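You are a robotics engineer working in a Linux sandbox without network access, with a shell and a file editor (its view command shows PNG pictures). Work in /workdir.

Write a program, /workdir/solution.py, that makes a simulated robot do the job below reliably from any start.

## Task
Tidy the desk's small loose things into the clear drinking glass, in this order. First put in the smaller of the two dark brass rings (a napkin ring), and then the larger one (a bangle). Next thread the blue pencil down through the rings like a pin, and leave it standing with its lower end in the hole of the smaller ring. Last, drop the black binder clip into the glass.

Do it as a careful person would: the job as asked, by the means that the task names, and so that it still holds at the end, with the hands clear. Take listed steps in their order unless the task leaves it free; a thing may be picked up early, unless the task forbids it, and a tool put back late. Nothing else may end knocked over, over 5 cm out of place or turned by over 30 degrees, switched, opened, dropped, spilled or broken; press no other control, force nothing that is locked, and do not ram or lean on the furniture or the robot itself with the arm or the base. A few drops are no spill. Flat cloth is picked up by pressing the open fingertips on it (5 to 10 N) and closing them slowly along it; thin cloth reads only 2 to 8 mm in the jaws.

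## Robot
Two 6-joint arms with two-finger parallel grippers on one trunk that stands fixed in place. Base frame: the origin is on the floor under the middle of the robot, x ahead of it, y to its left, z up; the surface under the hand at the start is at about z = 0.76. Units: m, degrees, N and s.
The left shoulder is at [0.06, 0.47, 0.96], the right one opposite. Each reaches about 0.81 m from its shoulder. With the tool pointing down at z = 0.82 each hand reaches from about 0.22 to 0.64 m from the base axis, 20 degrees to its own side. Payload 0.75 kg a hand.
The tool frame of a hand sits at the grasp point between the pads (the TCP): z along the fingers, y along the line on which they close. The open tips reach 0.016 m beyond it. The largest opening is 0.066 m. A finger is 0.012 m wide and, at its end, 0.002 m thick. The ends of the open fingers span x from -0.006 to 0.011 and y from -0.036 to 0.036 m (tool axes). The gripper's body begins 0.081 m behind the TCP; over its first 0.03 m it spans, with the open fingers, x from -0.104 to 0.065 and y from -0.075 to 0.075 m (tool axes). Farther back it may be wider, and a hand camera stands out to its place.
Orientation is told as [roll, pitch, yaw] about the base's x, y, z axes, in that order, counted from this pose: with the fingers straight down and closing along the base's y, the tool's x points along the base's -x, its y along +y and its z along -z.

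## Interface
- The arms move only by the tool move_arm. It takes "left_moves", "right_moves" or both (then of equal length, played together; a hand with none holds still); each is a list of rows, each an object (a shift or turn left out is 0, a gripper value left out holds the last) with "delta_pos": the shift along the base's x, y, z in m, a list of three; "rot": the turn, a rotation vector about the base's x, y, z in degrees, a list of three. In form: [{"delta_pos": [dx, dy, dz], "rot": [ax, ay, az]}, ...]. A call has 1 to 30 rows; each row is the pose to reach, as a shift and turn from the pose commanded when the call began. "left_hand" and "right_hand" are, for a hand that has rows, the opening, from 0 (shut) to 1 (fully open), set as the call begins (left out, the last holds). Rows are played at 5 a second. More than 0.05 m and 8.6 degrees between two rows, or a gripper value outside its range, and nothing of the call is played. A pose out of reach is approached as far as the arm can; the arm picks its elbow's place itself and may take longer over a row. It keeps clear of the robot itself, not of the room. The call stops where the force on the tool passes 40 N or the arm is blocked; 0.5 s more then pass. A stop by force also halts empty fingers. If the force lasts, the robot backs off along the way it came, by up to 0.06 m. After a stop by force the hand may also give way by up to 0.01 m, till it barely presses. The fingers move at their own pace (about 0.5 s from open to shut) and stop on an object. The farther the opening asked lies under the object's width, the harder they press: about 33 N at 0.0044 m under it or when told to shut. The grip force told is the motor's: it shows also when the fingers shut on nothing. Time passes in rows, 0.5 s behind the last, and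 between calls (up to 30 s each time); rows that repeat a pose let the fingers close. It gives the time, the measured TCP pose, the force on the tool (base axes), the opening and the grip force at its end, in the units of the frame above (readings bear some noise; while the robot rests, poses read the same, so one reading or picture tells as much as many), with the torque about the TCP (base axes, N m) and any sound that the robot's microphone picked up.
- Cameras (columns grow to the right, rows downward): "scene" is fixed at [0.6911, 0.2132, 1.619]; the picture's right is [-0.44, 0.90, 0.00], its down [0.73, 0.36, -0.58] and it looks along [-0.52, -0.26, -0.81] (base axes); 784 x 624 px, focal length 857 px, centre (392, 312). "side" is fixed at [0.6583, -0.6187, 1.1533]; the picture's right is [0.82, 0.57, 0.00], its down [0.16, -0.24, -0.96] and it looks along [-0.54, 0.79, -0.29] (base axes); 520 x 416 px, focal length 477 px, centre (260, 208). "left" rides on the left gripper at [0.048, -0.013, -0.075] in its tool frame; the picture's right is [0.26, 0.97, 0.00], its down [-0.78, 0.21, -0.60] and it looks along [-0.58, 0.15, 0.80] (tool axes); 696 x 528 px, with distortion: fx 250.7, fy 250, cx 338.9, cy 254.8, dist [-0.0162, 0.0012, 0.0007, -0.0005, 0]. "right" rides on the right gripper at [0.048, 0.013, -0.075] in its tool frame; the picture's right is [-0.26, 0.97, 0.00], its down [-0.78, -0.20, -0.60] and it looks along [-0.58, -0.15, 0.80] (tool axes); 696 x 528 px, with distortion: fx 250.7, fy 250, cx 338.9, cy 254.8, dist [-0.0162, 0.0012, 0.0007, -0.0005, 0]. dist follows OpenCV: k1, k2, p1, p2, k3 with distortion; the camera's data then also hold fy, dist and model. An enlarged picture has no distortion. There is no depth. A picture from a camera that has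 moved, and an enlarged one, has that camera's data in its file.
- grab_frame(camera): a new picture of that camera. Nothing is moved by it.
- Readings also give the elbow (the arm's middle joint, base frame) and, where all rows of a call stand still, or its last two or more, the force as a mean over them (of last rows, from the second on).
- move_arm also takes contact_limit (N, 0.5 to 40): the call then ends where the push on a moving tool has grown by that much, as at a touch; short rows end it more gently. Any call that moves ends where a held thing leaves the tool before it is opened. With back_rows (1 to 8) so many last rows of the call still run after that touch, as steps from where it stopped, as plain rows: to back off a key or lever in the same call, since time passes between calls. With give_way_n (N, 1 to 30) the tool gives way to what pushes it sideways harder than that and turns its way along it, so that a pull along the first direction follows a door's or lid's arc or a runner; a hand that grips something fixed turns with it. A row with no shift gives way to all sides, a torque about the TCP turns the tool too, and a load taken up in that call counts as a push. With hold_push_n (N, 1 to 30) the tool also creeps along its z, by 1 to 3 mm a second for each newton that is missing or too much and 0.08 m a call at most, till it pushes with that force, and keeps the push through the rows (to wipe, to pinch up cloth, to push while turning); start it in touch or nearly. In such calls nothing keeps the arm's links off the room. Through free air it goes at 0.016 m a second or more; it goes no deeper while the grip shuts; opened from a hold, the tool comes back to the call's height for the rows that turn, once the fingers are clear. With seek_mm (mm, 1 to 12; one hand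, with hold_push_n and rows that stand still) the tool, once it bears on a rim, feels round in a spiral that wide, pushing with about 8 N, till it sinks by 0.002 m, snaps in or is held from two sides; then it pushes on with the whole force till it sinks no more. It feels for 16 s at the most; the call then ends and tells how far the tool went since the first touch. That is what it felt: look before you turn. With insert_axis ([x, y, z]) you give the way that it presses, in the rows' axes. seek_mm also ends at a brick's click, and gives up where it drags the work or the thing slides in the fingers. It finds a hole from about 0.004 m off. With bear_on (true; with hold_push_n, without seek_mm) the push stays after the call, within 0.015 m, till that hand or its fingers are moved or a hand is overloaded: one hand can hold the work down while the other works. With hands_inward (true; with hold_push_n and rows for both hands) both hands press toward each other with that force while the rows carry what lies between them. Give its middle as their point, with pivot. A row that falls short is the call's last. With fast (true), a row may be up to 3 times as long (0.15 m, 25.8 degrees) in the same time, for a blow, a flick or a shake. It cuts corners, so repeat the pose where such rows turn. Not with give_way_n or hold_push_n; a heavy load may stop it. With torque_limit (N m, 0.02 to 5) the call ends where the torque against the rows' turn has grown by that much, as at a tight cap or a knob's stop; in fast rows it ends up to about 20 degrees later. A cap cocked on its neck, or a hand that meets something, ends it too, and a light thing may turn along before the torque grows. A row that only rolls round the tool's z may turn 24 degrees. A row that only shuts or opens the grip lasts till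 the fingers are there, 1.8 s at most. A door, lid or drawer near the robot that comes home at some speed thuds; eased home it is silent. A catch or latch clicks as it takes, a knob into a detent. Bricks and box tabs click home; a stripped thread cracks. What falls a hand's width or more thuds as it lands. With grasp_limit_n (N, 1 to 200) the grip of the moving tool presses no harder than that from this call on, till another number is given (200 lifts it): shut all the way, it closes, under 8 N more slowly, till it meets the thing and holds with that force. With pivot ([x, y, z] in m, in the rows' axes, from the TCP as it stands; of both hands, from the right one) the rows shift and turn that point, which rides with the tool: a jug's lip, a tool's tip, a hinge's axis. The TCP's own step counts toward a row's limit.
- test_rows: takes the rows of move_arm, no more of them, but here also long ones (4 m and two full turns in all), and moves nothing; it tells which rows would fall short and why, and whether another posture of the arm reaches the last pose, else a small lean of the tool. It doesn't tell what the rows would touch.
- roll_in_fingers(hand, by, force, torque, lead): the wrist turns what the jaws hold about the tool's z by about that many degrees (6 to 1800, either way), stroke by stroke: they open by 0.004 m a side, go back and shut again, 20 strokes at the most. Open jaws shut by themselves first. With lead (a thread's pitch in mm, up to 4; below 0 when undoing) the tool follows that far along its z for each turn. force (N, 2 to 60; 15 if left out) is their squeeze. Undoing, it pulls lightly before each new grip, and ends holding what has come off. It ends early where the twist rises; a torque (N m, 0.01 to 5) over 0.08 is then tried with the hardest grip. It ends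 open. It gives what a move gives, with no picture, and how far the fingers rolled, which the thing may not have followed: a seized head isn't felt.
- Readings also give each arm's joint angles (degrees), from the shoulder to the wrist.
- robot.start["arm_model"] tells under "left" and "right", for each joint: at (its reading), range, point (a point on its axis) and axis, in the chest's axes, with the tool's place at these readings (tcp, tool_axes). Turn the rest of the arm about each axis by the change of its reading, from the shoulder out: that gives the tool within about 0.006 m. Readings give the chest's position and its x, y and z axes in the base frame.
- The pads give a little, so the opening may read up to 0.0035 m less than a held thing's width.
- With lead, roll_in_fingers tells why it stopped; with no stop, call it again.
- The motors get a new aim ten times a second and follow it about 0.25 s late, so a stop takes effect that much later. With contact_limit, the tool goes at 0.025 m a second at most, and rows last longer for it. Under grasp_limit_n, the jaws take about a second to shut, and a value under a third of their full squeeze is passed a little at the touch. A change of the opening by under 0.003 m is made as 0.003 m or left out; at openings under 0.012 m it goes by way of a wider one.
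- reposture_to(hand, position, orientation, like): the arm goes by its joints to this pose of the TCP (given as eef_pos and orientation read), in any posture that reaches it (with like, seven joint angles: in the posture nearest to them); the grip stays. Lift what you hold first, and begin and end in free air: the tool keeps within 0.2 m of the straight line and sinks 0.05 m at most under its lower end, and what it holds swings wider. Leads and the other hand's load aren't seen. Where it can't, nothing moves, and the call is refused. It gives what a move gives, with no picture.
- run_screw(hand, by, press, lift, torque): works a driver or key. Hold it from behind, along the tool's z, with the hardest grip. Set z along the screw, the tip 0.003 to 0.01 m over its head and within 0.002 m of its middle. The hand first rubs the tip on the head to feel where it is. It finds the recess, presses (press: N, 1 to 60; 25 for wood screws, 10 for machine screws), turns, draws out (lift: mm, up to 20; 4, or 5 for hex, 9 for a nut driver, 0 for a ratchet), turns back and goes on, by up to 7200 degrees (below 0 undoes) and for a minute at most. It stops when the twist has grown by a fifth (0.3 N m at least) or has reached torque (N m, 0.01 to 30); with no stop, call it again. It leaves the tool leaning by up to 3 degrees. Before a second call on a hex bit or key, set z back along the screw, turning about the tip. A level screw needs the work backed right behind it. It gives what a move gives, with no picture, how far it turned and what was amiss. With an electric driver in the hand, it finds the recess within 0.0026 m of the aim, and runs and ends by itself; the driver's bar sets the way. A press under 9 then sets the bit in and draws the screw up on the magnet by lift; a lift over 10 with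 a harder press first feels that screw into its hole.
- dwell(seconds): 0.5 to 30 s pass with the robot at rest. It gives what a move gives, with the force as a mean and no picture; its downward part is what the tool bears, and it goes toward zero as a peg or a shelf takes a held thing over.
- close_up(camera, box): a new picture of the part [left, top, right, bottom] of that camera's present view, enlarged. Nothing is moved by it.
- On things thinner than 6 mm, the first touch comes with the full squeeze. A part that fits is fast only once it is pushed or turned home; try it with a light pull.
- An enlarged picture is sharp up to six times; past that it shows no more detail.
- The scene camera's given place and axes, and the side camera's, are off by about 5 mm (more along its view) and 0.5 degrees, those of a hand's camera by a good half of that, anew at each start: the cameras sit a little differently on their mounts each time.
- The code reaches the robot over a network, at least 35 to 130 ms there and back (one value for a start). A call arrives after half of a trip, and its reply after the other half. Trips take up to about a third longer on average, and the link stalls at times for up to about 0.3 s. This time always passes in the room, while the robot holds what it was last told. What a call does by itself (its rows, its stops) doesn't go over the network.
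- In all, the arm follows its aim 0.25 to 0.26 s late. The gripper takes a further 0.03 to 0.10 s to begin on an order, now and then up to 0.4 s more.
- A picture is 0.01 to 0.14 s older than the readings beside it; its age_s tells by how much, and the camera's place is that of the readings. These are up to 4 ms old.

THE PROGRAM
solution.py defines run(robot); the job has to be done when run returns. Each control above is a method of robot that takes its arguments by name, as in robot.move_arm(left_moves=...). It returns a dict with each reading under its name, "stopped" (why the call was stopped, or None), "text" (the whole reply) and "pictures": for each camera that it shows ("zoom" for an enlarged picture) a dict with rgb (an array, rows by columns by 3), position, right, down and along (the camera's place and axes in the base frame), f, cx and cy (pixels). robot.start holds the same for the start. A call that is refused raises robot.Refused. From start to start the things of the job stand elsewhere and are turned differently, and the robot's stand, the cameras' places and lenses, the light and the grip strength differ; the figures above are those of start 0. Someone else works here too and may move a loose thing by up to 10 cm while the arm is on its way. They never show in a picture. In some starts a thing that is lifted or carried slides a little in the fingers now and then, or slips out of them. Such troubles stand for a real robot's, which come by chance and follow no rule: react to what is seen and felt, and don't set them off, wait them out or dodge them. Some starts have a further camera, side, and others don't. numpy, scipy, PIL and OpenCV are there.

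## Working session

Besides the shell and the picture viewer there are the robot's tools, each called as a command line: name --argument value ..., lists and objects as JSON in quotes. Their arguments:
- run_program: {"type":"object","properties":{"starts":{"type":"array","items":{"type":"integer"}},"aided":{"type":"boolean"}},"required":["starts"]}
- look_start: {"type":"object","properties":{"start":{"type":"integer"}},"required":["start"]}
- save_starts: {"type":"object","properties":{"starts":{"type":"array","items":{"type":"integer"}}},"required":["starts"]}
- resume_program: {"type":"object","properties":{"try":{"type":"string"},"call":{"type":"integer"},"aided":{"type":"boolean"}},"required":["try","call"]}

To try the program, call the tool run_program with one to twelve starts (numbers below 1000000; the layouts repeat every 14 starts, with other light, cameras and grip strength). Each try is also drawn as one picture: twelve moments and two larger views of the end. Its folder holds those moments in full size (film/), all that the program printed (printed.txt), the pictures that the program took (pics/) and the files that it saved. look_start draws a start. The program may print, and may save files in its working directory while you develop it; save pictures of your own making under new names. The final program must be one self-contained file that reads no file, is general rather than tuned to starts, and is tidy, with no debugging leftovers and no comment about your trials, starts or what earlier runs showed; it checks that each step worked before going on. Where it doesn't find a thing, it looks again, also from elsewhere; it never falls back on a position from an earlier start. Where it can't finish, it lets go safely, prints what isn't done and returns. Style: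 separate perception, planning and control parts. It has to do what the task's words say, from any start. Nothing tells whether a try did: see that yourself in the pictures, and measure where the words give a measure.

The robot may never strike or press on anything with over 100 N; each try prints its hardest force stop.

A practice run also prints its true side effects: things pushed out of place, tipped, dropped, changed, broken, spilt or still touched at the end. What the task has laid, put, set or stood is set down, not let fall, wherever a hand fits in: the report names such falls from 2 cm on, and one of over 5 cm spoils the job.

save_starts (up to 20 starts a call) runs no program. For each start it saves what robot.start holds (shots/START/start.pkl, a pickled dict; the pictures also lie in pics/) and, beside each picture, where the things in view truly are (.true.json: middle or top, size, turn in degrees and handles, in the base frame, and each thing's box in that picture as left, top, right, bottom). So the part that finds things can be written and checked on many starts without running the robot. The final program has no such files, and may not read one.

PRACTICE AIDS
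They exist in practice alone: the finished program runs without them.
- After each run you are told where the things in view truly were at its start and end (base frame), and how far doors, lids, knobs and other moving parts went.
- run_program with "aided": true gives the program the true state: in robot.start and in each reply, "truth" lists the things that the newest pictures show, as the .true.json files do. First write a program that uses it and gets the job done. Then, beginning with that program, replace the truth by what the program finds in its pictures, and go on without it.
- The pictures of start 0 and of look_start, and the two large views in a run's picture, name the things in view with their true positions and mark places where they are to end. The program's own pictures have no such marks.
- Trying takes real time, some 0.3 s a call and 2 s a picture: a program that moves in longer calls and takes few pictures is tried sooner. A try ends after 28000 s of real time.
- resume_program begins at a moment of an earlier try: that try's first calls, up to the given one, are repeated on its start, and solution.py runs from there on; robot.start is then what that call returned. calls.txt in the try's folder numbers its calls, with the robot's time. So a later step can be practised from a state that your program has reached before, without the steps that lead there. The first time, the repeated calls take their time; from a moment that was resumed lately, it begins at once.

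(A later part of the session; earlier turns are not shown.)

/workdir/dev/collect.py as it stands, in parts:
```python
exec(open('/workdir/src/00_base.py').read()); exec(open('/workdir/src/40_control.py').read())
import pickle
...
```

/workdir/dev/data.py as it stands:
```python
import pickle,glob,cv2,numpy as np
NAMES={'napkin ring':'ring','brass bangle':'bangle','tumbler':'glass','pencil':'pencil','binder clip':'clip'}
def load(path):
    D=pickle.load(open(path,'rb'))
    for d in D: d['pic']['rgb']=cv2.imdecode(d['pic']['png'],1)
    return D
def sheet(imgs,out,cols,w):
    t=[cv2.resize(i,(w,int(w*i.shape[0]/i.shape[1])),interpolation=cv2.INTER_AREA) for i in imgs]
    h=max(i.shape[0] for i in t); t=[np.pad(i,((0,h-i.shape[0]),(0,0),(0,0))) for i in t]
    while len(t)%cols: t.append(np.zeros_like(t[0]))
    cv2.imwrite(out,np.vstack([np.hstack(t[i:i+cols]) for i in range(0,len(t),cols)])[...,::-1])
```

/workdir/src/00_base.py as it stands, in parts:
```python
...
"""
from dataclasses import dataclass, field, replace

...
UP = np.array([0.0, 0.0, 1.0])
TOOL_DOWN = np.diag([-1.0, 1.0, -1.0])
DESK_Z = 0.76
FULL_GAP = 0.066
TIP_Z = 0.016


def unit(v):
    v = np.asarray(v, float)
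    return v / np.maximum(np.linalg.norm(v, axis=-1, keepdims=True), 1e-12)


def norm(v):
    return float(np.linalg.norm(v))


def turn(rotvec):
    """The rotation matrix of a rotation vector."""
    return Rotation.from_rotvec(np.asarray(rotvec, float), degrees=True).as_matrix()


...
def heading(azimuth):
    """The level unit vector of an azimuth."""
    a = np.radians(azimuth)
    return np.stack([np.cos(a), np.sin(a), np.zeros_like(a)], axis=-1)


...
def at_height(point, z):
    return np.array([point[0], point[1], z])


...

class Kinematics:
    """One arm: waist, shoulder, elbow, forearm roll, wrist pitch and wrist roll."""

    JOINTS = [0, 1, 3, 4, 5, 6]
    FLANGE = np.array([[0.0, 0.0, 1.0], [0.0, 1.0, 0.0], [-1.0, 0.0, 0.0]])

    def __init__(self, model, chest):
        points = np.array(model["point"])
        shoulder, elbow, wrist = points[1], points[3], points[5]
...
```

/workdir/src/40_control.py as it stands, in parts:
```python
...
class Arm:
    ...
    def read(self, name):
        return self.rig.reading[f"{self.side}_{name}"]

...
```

View /workdir/v/a.png

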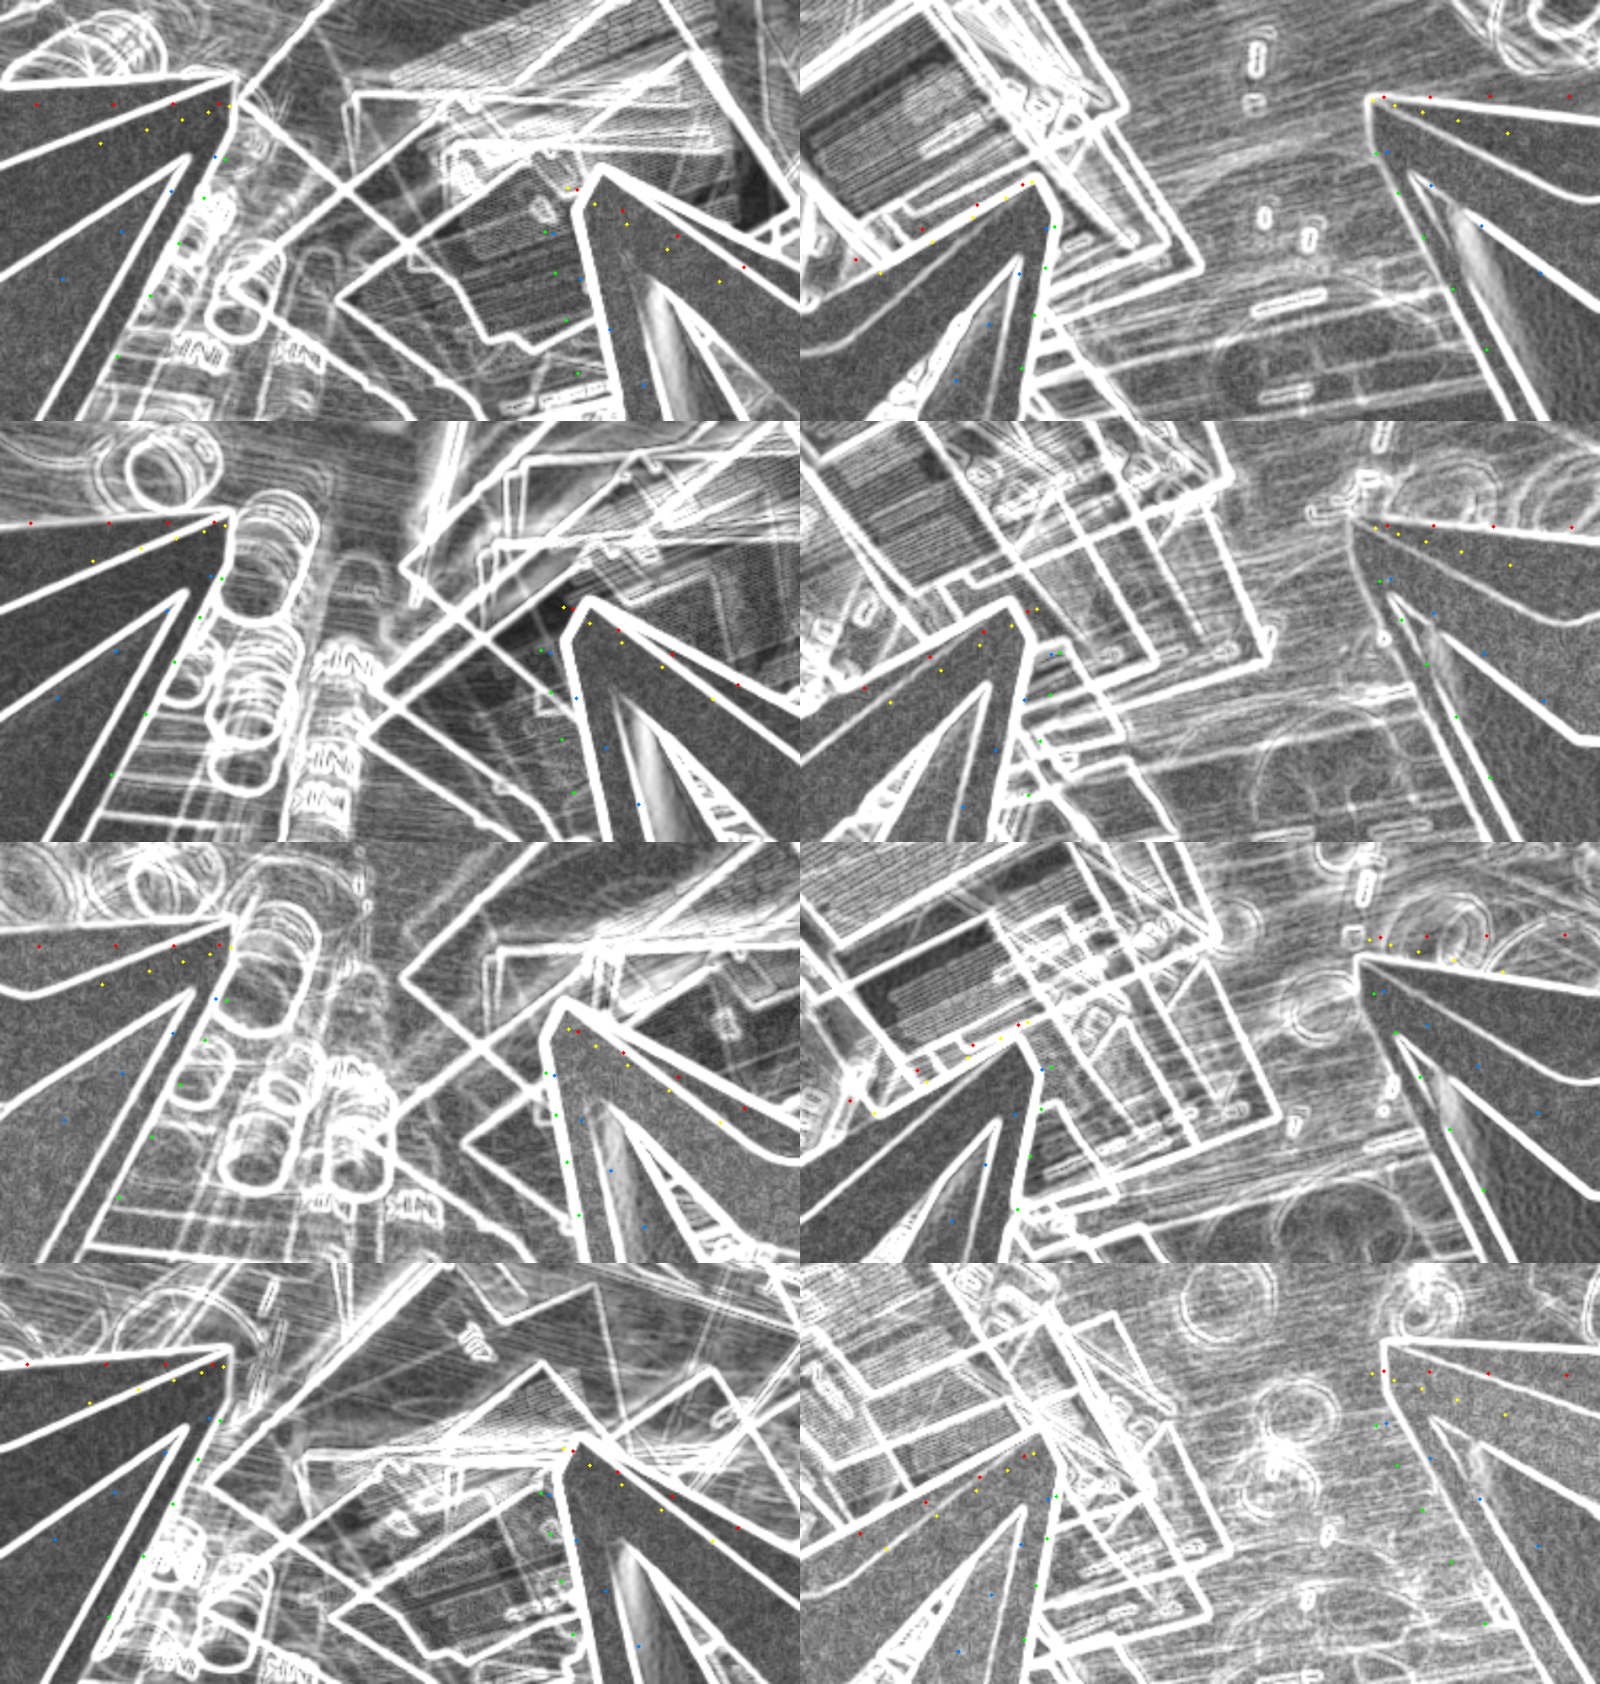

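```bash
cd /workdir; cat > src/10_camera.py <<'E'


# ======================================================================================
# Perception: pictures
# ======================================================================================


def lookup(image, xy, outside=0.0):
    """The image's values at any array of (column, row) places."""
    flat = np.asarray(xy, np.float32).reshape(-1, 2)
    rows = np.resize(flat, (len(flat) // 4096 + 1, 4096, 2))
    values = cv2.remap(image, rows, None, cv2.INTER_LINEAR, borderValue=(outside,) * 4)
    return values.reshape(-1, *image.shape[2:])[:len(flat)].reshape(xy.shape[:-1] + image.shape[2:])


def blur(image, sigma):
    return cv2.GaussianBlur(image, (0, 0), sigma)


def grid(*axes):
    """All combinations of the values of some axes, one to a row."""
    return np.stack(np.meshgrid(*axes, indexing="ij"), axis=-1).reshape(-1, len(axes))


def climb(score, start, steps, reaches=(3, 2, 2)):
    """Maximise a score of rows of parameters, on grids that get finer; gives the best row and its score."""
    best, steps = np.asarray(start, float), np.asarray(steps, float)
    for reach in reaches:
        rows = best + steps * grid(*[np.arange(-n, n + 1) for n in np.broadcast_to(reach, best.shape)])
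        scores = score(rows)
        best, steps = rows[np.argmax(scores)], steps / 2.5
    return best, float(scores.max())


def white_balance(rgb):
    """Gains that make the picture's least red parts, which are the robot and paper, grey."""
    pixels = rgb[::4, ::4].reshape(-1, 3).astype(float)
    logs = np.log(pixels[(pixels.min(axis=1) > 20) & (pixels.max(axis=1) < 250)])
    order = np.argsort(logs[:, 0] - logs[:, 2])
    grey = np.median((logs - logs.mean(axis=1, keepdims=True))[order[len(order) // 20:len(order) // 3]], axis=0)
    return np.exp(-grey).astype(np.float32)


class View:
    """A picture, the camera that took it, and which of its pixels show the room."""

    def __init__(self, picture, gains):
        self.rgb = picture["rgb"] * gains
        self.position = np.array(picture["position"], float)
        self.axes = np.column_stack([picture["right"], picture["down"], picture["along"]])
        self.focal = np.array([picture["f"], picture.get("fy", picture["f"])])
        self.middle = np.array([picture["cx"], picture["cy"]])
        self.lens = picture.get("dist", np.zeros(4))[:4]
        self.clear = np.ones(self.rgb.shape[:2], np.float32)

    def moved(self, shift=0.0, spin=np.eye(3), pivot=0.0):
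        """The same picture, held to be taken from a corrected place."""
        other = copy.copy(self)
        other.position = pivot + spin @ (self.position - pivot) + shift
        other.axes = spin @ self.axes
        return other

    def project(self, points):
        local = (points - self.position) @ self.axes
        depth = np.maximum(local[..., 2], 0.3 * np.linalg.norm(local, axis=-1))
        x, y = local[..., 0] / depth, local[..., 1] / depth
        k1, k2, p1, p2 = self.lens
        r2 = x * x + y * y
        swell = 1 + k1 * r2 + k2 * r2 * r2
        return self.middle + self.focal * np.stack([x * swell + 2 * p1 * x * y + p2 * (r2 + 2 * x * x),
                                                    y * swell + 2 * p2 * x * y + p1 * (r2 + 2 * y * y)], axis=-1)

    def shows(self, points):
        return lookup(self.clear, self.project(points)) > 0.99

    def hide(self, points):
        """Mark what lies behind the convex hull of some points as not seen."""
        cv2.fillConvexPoly(self.clear, cv2.convexHull(self.project(points).astype(np.int32)), 0)

    def grain(self, point):
        """The size of a pixel at a point."""
        return norm(point - self.position) / self.focal[0]


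class Patch:
    """A view laid out on a plane at a fixed scale, with the colour measures that tell the things from wood."""

    def __init__(self, view, centre, half, step, axes=np.eye(3)):
        self.view, self.centre, self.step, self.axes = view, np.asarray(centre, float), step, axes
        self.middle = np.round(np.broadcast_to(half, 2) / step).astype(int)
        cells = np.stack(np.meshgrid(*[np.arange(2 * n + 1) for n in self.middle]), axis=-1)
        pixels = view.project(self.point(cells))
        self.seen = (lookup(view.clear, pixels) > 0.99).astype(np.float32)
        red, green, blue = np.moveaxis(np.log(lookup(view.rgb, pixels) + 4), -1, 0)
        self.light = (red + green + blue) / 3
        self.redness = red - blue
        self.brass = (green - blue) - 0.55 * (red - green)

    def point(self, cells):
        """The points of the plane at (column, row) places."""
        return self.centre + (self.step * (np.asarray(cells) - self.middle)) @ self.axes[:, :2].T

    def cell(self, points):
        """The (column, row) places at which the camera sees any points."""
        eye = (self.view.position - self.centre) @ self.axes
        rays = (points - self.view.position) @ self.axes
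        return (eye[:2] - rays[..., :2] * eye[2] / rays[..., 2:]) / self.step + self.middle

    def at(self, image, points):
        return lookup(image, self.cell(points))

    def blur(self, image, sigma):
        return blur(image * self.seen, sigma / self.step) / (blur(self.seen, sigma / self.step) + 1e-4)

    def peaks(self, image, apart, count):
        """The points at which an image is highest, best first."""
        size = int(apart / self.step) | 1
        rows, columns = np.nonzero((image >= cv2.dilate(image, np.ones((size, size)))) & (image > 0.02))
        best = np.argsort(-image[rows, columns])[:count]
        return self.point(np.column_stack([columns[best], rows[best]]))


def finger_outline(gap):
    """Points on the fingertips' outline as a hand's camera sees it, and points just beyond each of them."""
    points, beyond = [], []
    for side in (-1, 1):
        near = finger_edge(np.array([0.0, 0.025]), gap) * [1, side, 1]
        far = finger_edge(np.array([0.0, 0.03]), gap, outer=False) * [-1, side, 1]
        for first, last in (near, far, (far[0] * [-1, 1, 1], far[0])):
            run = np.linspace(first, last, 12)[1:-1]
            points.append(run)
            beyond.append(run + 0.01 * (last - first))
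    return np.vstack(points), np.vstack(beyond)


def fit_mount(shots):
    """Where a hand's camera sits beside its given place, in tool axes, from the fingertips in its pictures."""
    edges = 0
    for view, _, _, _ in shots:
        logs = np.log(blur(view.rgb, 1.0) + 4)
        dx, dy = cv2.Sobel(logs, -1, 1, 0), cv2.Sobel(logs, -1, 0, 1)
        tensor = np.stack([(dx * dx).sum(-1), 2 * (dx * dy).sum(-1), (dy * dy).sum(-1)], axis=-1)
        edges = edges + tensor / (tensor[..., :1] + tensor[..., 2:] + 0.02) ** 0.8
    view, pos, axes, gap = shots[-1]
    points, beyond = (pos + p @ axes.T for p in finger_outline(gap))
    along = unit(view.project(beyond) - view.project(points))
    across = np.stack([along[:, 1] ** 2, -along[:, 0] * along[:, 1], along[:, 0] ** 2], axis=-1)

    def score(shifts):
        pixels = view.project(points - (shifts @ axes.T)[:, None])
        return (lookup(edges, pixels) * across).sum(-1).mean(-1)

    return climb(score, np.zeros(3), [0.001, 0.001, 0.001], (11, 2, 2))
E
python3 - <<'E'
s=open('/workdir/src/00_base.py').read()
s=s.replace("from dataclasses import","import copy\nfrom dataclasses import")
s=s.replace('''class Kinematics:''','''FINGER = [0.0055, 0.29, 0.002, 0.46, 0.1]


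def finger_edge(back, gap, outer=True):
    """Points on one long edge of a finger, so far back from its tip, in tool axes."""
    x = FINGER[0] + FINGER[1] * np.minimum(back, 0.062)
    y = FINGER[2] + FINGER[3] * np.minimum(back, 0.052) if outer else FINGER[4] * np.minimum(back, 0.04)
    return np.stack([x, gap / 2 + y, TIP_Z - back], axis=-1)


class Kinematics:''')
open('/workdir/src/00_base.py','w').write(s)
E
cat > dev/env.py <<'E'
import sys,glob,time; sys.path.insert(0,'/workdir/dev')
from data import *
for _f in sorted(glob.glob('/workdir/src/[0-3]*.py')): exec(compile(open(_f).read(),_f,'exec'))
np.set_printoptions(precision=4,suppress=True,linewidth=200)
def shotset(s):
    d=pickle.load(open(f'/workdir/shots/{s}/start.pkl','rb')); return d
def axes_of(d,side): return Rotation.from_euler('xyz',d[side+'_orientation'],degrees=True).as_matrix()@TOOL_DOWN
E
cat > dev/tips2.py <<'E'
exec(open('/workdir/dev/env.py').read())
from scipy.optimize import minimize
sets=[]
for s in range(14,21):
    D=load(f'runs/012_start{s}/data.pkl')
    for side in('left','right'):
        sets.append([(View(d['pic'],np.float32(1)),d['tcp'],d['axes'],d['gap']) for d in D if d['cam']==side and d['tag'] in('start','near','far')])
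        print(s,side,[np.round(1000*a.T@(v.position-p),1) for v,p,a,g in sets[-1]],np.log(white_balance(sets[-1][0][0].rgb)).round(2),np.log(white_balance(sets[-1][2][0].rgb)).round(2))
for s in range(14):
    d=shotset(s)
    for side in('left','right'): sets.append([(View(d['pictures'][side],np.float32(1)),np.array(d[side+'_eef_pos']),axes_of(d,side),d[side+'_finger_gap'])])
def ev(P,S):
    FINGER[:]=P; r=[fit_mount(x) for x in S]; return np.array([a for a,b in r]),np.array([b/len(x) for (a,b),x in zip(r,S)])
P=np.array(FINGER); t=time.time(); a,b=ev(P,sets); print(time.time()-t,b.mean(),a.mean(0)*1000,a.std(0)*1000)
best=ev(P,sets[:14])[1].mean()
for it in range(2):
  for i,st in enumerate([0.0006,0.03,0.0007,0.05,0.03]):
    for sg in(1,-1):
        while True:
            Q=P.copy(); Q[i]+=sg*st/(1+it); v=ev(Q,sets[:14])[1].mean()
            if v>best: best,P=v,Q
            else: break
  print(P,best)
a,b=ev(P,sets); print(np.c_[a*1000,b].round(2).reshape(-1,8)); print(a[::2].mean(0)*1000,a[1::2].mean(0)*1000,a.std(0)*1000)
E
python3 dev/tips2.py
```

```text
14 left [array([ 48.3, -13.2, -74.1]), array([ 48.6, -13.2, -74. ]), array([ 48.4, -13.1, -74.3])] [-0.03  0.    0.03] [-0.02 -0.01  0.03]
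14 right [array([ 47.6,  12.7, -74.4]), array([ 47.7,  11.9, -74.2]), array([ 47. ,  12.6, -74.6])] [-0.03 -0.    0.03] [-0.01 -0.01  0.02]
15 left [array([ 48.3, -11.9, -74.2]), array([ 48.5, -12.3, -74.3]), array([ 48. , -12.3, -74.4])] [-0.06 -0.    0.07] [-0.04 -0.01  0.05]
15 right [array([ 48.9,  12.5, -74.6]), array([ 49.1,  11.7, -74.1]), array([ 48.1,  12.3, -74.4])] [-0.03 -0.    0.03] [-0.01 -0.01  0.02]
16 left [array([ 47.7, -13. , -74.3]), array([ 47.9, -13. , -74.2]), array([ 47.5, -13. , -74.1])] [-0.03  0.    0.04] [-0.03 -0.01  0.04]
16 right [array([ 48.3,  13.2, -74.8]), array([ 48. ,  13.3, -74. ]), array([ 47.6,  13.5, -74.8])] [-0.16  0.02  0.14] [-0.14  0.02  0.12]
17 left [array([ 48.2, -13.2, -74.3]), array([ 48.6, -13.4, -74.2]), array([ 48.3, -13.3, -74.2])] [-0.02  0.01  0.01] [-0.02  0.    0.02]
17 right [array([ 47.5,  12.8, -74.8]), array([ 47.3,  12.6, -74.1]), array([ 46.8,  13.4, -74.5])] [-0.03  0.01  0.02] [ 0. -0.  0.]
18 left [array([ 47.8, -13.3, -74.2]), array([ 48. , -13.4, -74.2]), array([ 48.3, -13.2, -74.1])] [-0.03  0.01  0.02] [-0.01 -0.01  0.01]
18 right [array([ 47.7,  13.2, -74.4]), array([ 47.8,  12.5, -73.6]), array([ 47. ,  13. , -74.5])] [-0.01 -0.    0.02] [ 0.   -0.01  0.01]
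19 left [array([ 48.6, -12.7, -74.3]), array([ 48.5, -12.1, -74.1]), array([ 48. , -12.4, -74.4])] [-0.11  0.01  0.1 ] [-0.1 -0.   0.1]
19 right [array([ 48.7,  12.4, -74.4]), array([ 49.8,  12.2, -73.7]), array([ 48.3,  12.6, -74.6])] [-0.03  0.01  0.02] [-0.01  0.    0.01]
20 left [array([ 47.9, -12.1, -74.4]), array([ 48.1, -12.4, -74.2]), array([ 48. , -12.1, -74.4])] [-0.03  0.    0.03] [-0.03 -0.01  0.04]
20 right [array([ 48.7,  12.9, -74.4]), array([ 48.9,  12.1, -74.2]), array([ 48.5,  12.6, -74.3])] [-0.03  0.    0.03] [-0.01 -0.    0.01]
5.867495059967041 1.0765350355773602 [-1.8981 -0.0695  0.1571] [2.4991 2.417  3.5726]
[0.0049 0.26   0.0027 0.36   0.07  ] 1.2144665056208452
[0.0049 0.245  0.0038 0.31   0.055 ] 1.231381849375671
[[-7.16 -1.6   4.72  1.38  1.84 -0.56 -2.88  1.04]
 [-4.   -1.76  3.84  1.41 -1.84  3.76  0.24  0.99]
 [-2.84 -0.6  -0.36  1.34  1.6  -1.4  -2.6   1.11]
 [-2.76  1.   -5.64  1.23  2.6   2.16  1.08  1.09]
 [-1.6  -1.   -0.16  1.37 -1.4   0.16  3.4   1.06]
 [-3.16 -0.84  0.92  1.37 -2.84 -3.24 -1.92  1.31]
 [-6.   -0.16  4.    1.37 -6.   -2.84  5.6   1.19]
 [-4.44 -1.56  0.28  1.41 -3.6   0.16 -0.56  1.22]
 [-3.24 -0.76  0.08  1.42 -3.4  -1.84  1.16  1.28]
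 [-2.   -2.6  -2.36  1.49 -3.4   0.24 -1.6   1.22]
 [-2.6  -0.84 -4.    1.54 -8.76 -2.    2.92  1.27]
 [-3.   -0.16 -2.76  1.51 -3.44 -3.    0.04  1.25]
 [-4.76 -1.4   2.88  1.25 -4.24  2.16  3.48  1.41]
 [ 2.84 -0.4  -3.84  1.04  0.4   2.4   1.88  1.31]
 [-2.84  4.24  3.48  1.42 -7.44  1.16  5.04  1.23]
 [-3.24  0.    2.48  1.19 -5.6   1.    0.76  1.17]
 [ 0.24  1.6  -1.24  1.37 -3.24 -2.84  4.08  1.28]
 [-4.    3.76  2.16  1.39 -1.    4.4  -4.56  1.3 ]
 [-4.16 -1.24 -0.24  1.5   1.24 -0.6  -2.8   1.07]
 [-4.84 -1.6  -0.16  1.46 -0.84  1.    0.68  1.13]
 [-4.6   3.16  3.16  1.13 -2.56 -1.16 -2.88  1.39]]
[-3.2457 -0.1314  0.3448] [-2.4724 -0.0419  0.5029] [2.5695 2.0051 2.8302]
```

```bash
cd /workdir; python3 - <<'E'
s=open('/workdir/src/00_base.py').read()
a=s.index('FINGER = [0.0055'); b=s.index('class Kinematics:')
s=s[:a]+'''def finger_edge(back, gap, x_side, y_side, outer=True):
    """Points on one long edge of a finger, so far back from its tip, in tool axes."""
    wide = 0.005 + 0.26 * np.minimum(back, 0.07)
    thick = 0.0035 + (0.33 if x_side else 0.44) * np.minimum(back, 0.055) if outer else 0.06 * back
    return np.stack([TIP[0] + x_side * wide, y_side * (gap / 2 + thick), TIP[2] - back], axis=-1)


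def circle(radius, count):
    return radius * heading(np.arange(count) * 360.0 / count)


def tipped(tilts):
    """The rotation matrices of level rotation vectors, which are given as rows of (x, y)."""
    return turn(np.column_stack([tilts, np.zeros(len(tilts))]))


@dataclass
class Thing:
    """Where a thing is.

    The point is the centre of a ring, of the glass's rim or of the clip's body, or the pencil's tip.
    The way is a ring's axis, the way the pencil points, or the way the clip's handles point.
    """
    kind: str
    point: np.ndarray
    way: np.ndarray = field(default_factory=UP.copy)
    score: float = 0.0


'''+s[b:]
s=s.replace('''TIP_Z = 0.016
''','''TIP = np.array([0.0025, 0.0, 0.016])

RING, BANGLE, PENCIL, CLIP, GLASS = "napkin ring", "bangle", "pencil", "binder clip", "glass"
RADIUS = {RING: 0.0196, BANGLE: 0.0294, GLASS: 0.0387}
TUBE = 0.006
RIM_Z = DESK_Z + 0.092
FLOOR_Z = DESK_Z + 0.012
PENCIL_LENGTH = 0.172
PENCIL_BLUE = (0.016, 0.153)
REST_Z = {RING: DESK_Z + TUBE, BANGLE: DESK_Z + TUBE, PENCIL: DESK_Z + 0.004, CLIP: DESK_Z + 0.006, GLASS: RIM_Z - 0.001}
''')
open('/workdir/src/00_base.py','w').write(s)
s=open('/workdir/src/10_camera.py').read()
s=s.replace("finger_edge(np.array([0.0, 0.025]), gap) * [1, side, 1]","finger_edge(np.array([0.0, 0.025]), gap, 1, side)")
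s=s.replace("finger_edge(np.array([0.0, 0.03]), gap, outer=False) * [-1, side, 1]","finger_edge(np.array([0.0, 0.03]), gap, -1, side, outer=False)")
s=s.replace("(far[0] * [-1, 1, 1], far[0])","(finger_edge(0.0, gap, 1, side, outer=False), far[0])")
s=s.replace('''def finger_outline(gap):''','''def hide_fingers(view, pos, axes, gap):
    for side in (-1, 1):
        for back in ([-0.0015, 0.03], [0.03, 0.055], [0.055, 0.085]):
            edges = [finger_edge(np.array(back), gap + margin, x, side, outer) + [0.002 * x * (1 + 60 * back[0]), 0, 0]
                     for x in (-1, 0, 1) for outer, margin in ((True, 0.004 + 0.25 * back[0]), (False, -0.003))]
            view.hide(pos + np.vstack(edges) @ axes.T)


def finger_outline(gap):''')
open('/workdir/src/10_camera.py','w').write(s)
E
cat >> dev/env.py <<'E'
KIND={'napkin ring':RING,'brass bangle':BANGLE,'tumbler':GLASS,'pencil':PENCIL,'binder clip':CLIP}
def true_thing(t):
    k=KIND[t['name']]; c=np.array(t['centre'])
    if k==PENCIL: w=heading(t['yaw']); return Thing(k,c+w*0.086,w)
    if k==CLIP: w=heading(t['yaw']+90); return Thing(k,at_height(c-w*0.0155,REST_Z[k]),w)
    return Thing(k,at_height(c,REST_Z[k]))
def views_of(path):
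    """calibrated views of a collection run"""
    D=load(path); gains={d['cam']:white_balance(d['pic']['rgb']) for d in D if d['tag']=='start'}
    mount={}
    for side in('left','right'):
        mount[side]=fit_mount([(View(d['pic'],gains[side]),d['tcp'],d['axes'],d['gap']) for d in D if d['cam']==side and d['tag'] in('start','near','far')])[0]
    for d in D:
        v=View(d['pic'],gains[d['cam']])
        if d['cam'] in mount: v=v.moved(d['axes']@mount[d['cam']]); hide_fingers(v,d['tcp'],d['axes'],d['gap'])
        d['view']=v; d['true']={KIND[t['name']]:true_thing(t) for t in d['truth'] or [] if t['name'] in KIND}
    return D
E
cat > dev/t1.py <<'E'
exec(open('/workdir/dev/env.py').read())
ims=[];pen=[]
for s in range(14,21):
    D=views_of(f'runs/012_start{s}/data.pkl')
    for d in D:
        if s==17 and d['tag'] in('low napkin ring','low brass bangle','low binder clip','low pencil','near') and d['cam']!='scene':
            v=d['view']; im=np.clip(v.rgb*1.8,0,255).astype(np.uint8); cv2.drawContours(im,cv2.findContours((v.clear<0.5).astype(np.uint8),cv2.RETR_LIST,1)[0],-1,(0,255,0),1); ims.append(im)
        if d['tag'] in('park',) and d['cam']=='scene' and PENCIL in d['true']:
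            t=d['true'][PENCIL]; w=t.way
            p=Patch(d['view'],t.point-w*0.086,(0.1,0.015),0.0002,np.column_stack([w,np.cross(UP,w),UP]))
            cells=np.stack(np.meshgrid(*[np.arange(2 * n + 1) for n in p.middle]), axis=-1)
            im=np.clip(lookup(d['view'].rgb,d['view'].project(p.point(cells)))*1.5,0,255).astype(np.uint8); im[:6,::50]=255; pen.append(im)
sheet(ims,'v/a.png',3,500); sheet(pen,'v/b.png',1,1001)
E
python3 dev/t1.py
```

```text
(no output)
```

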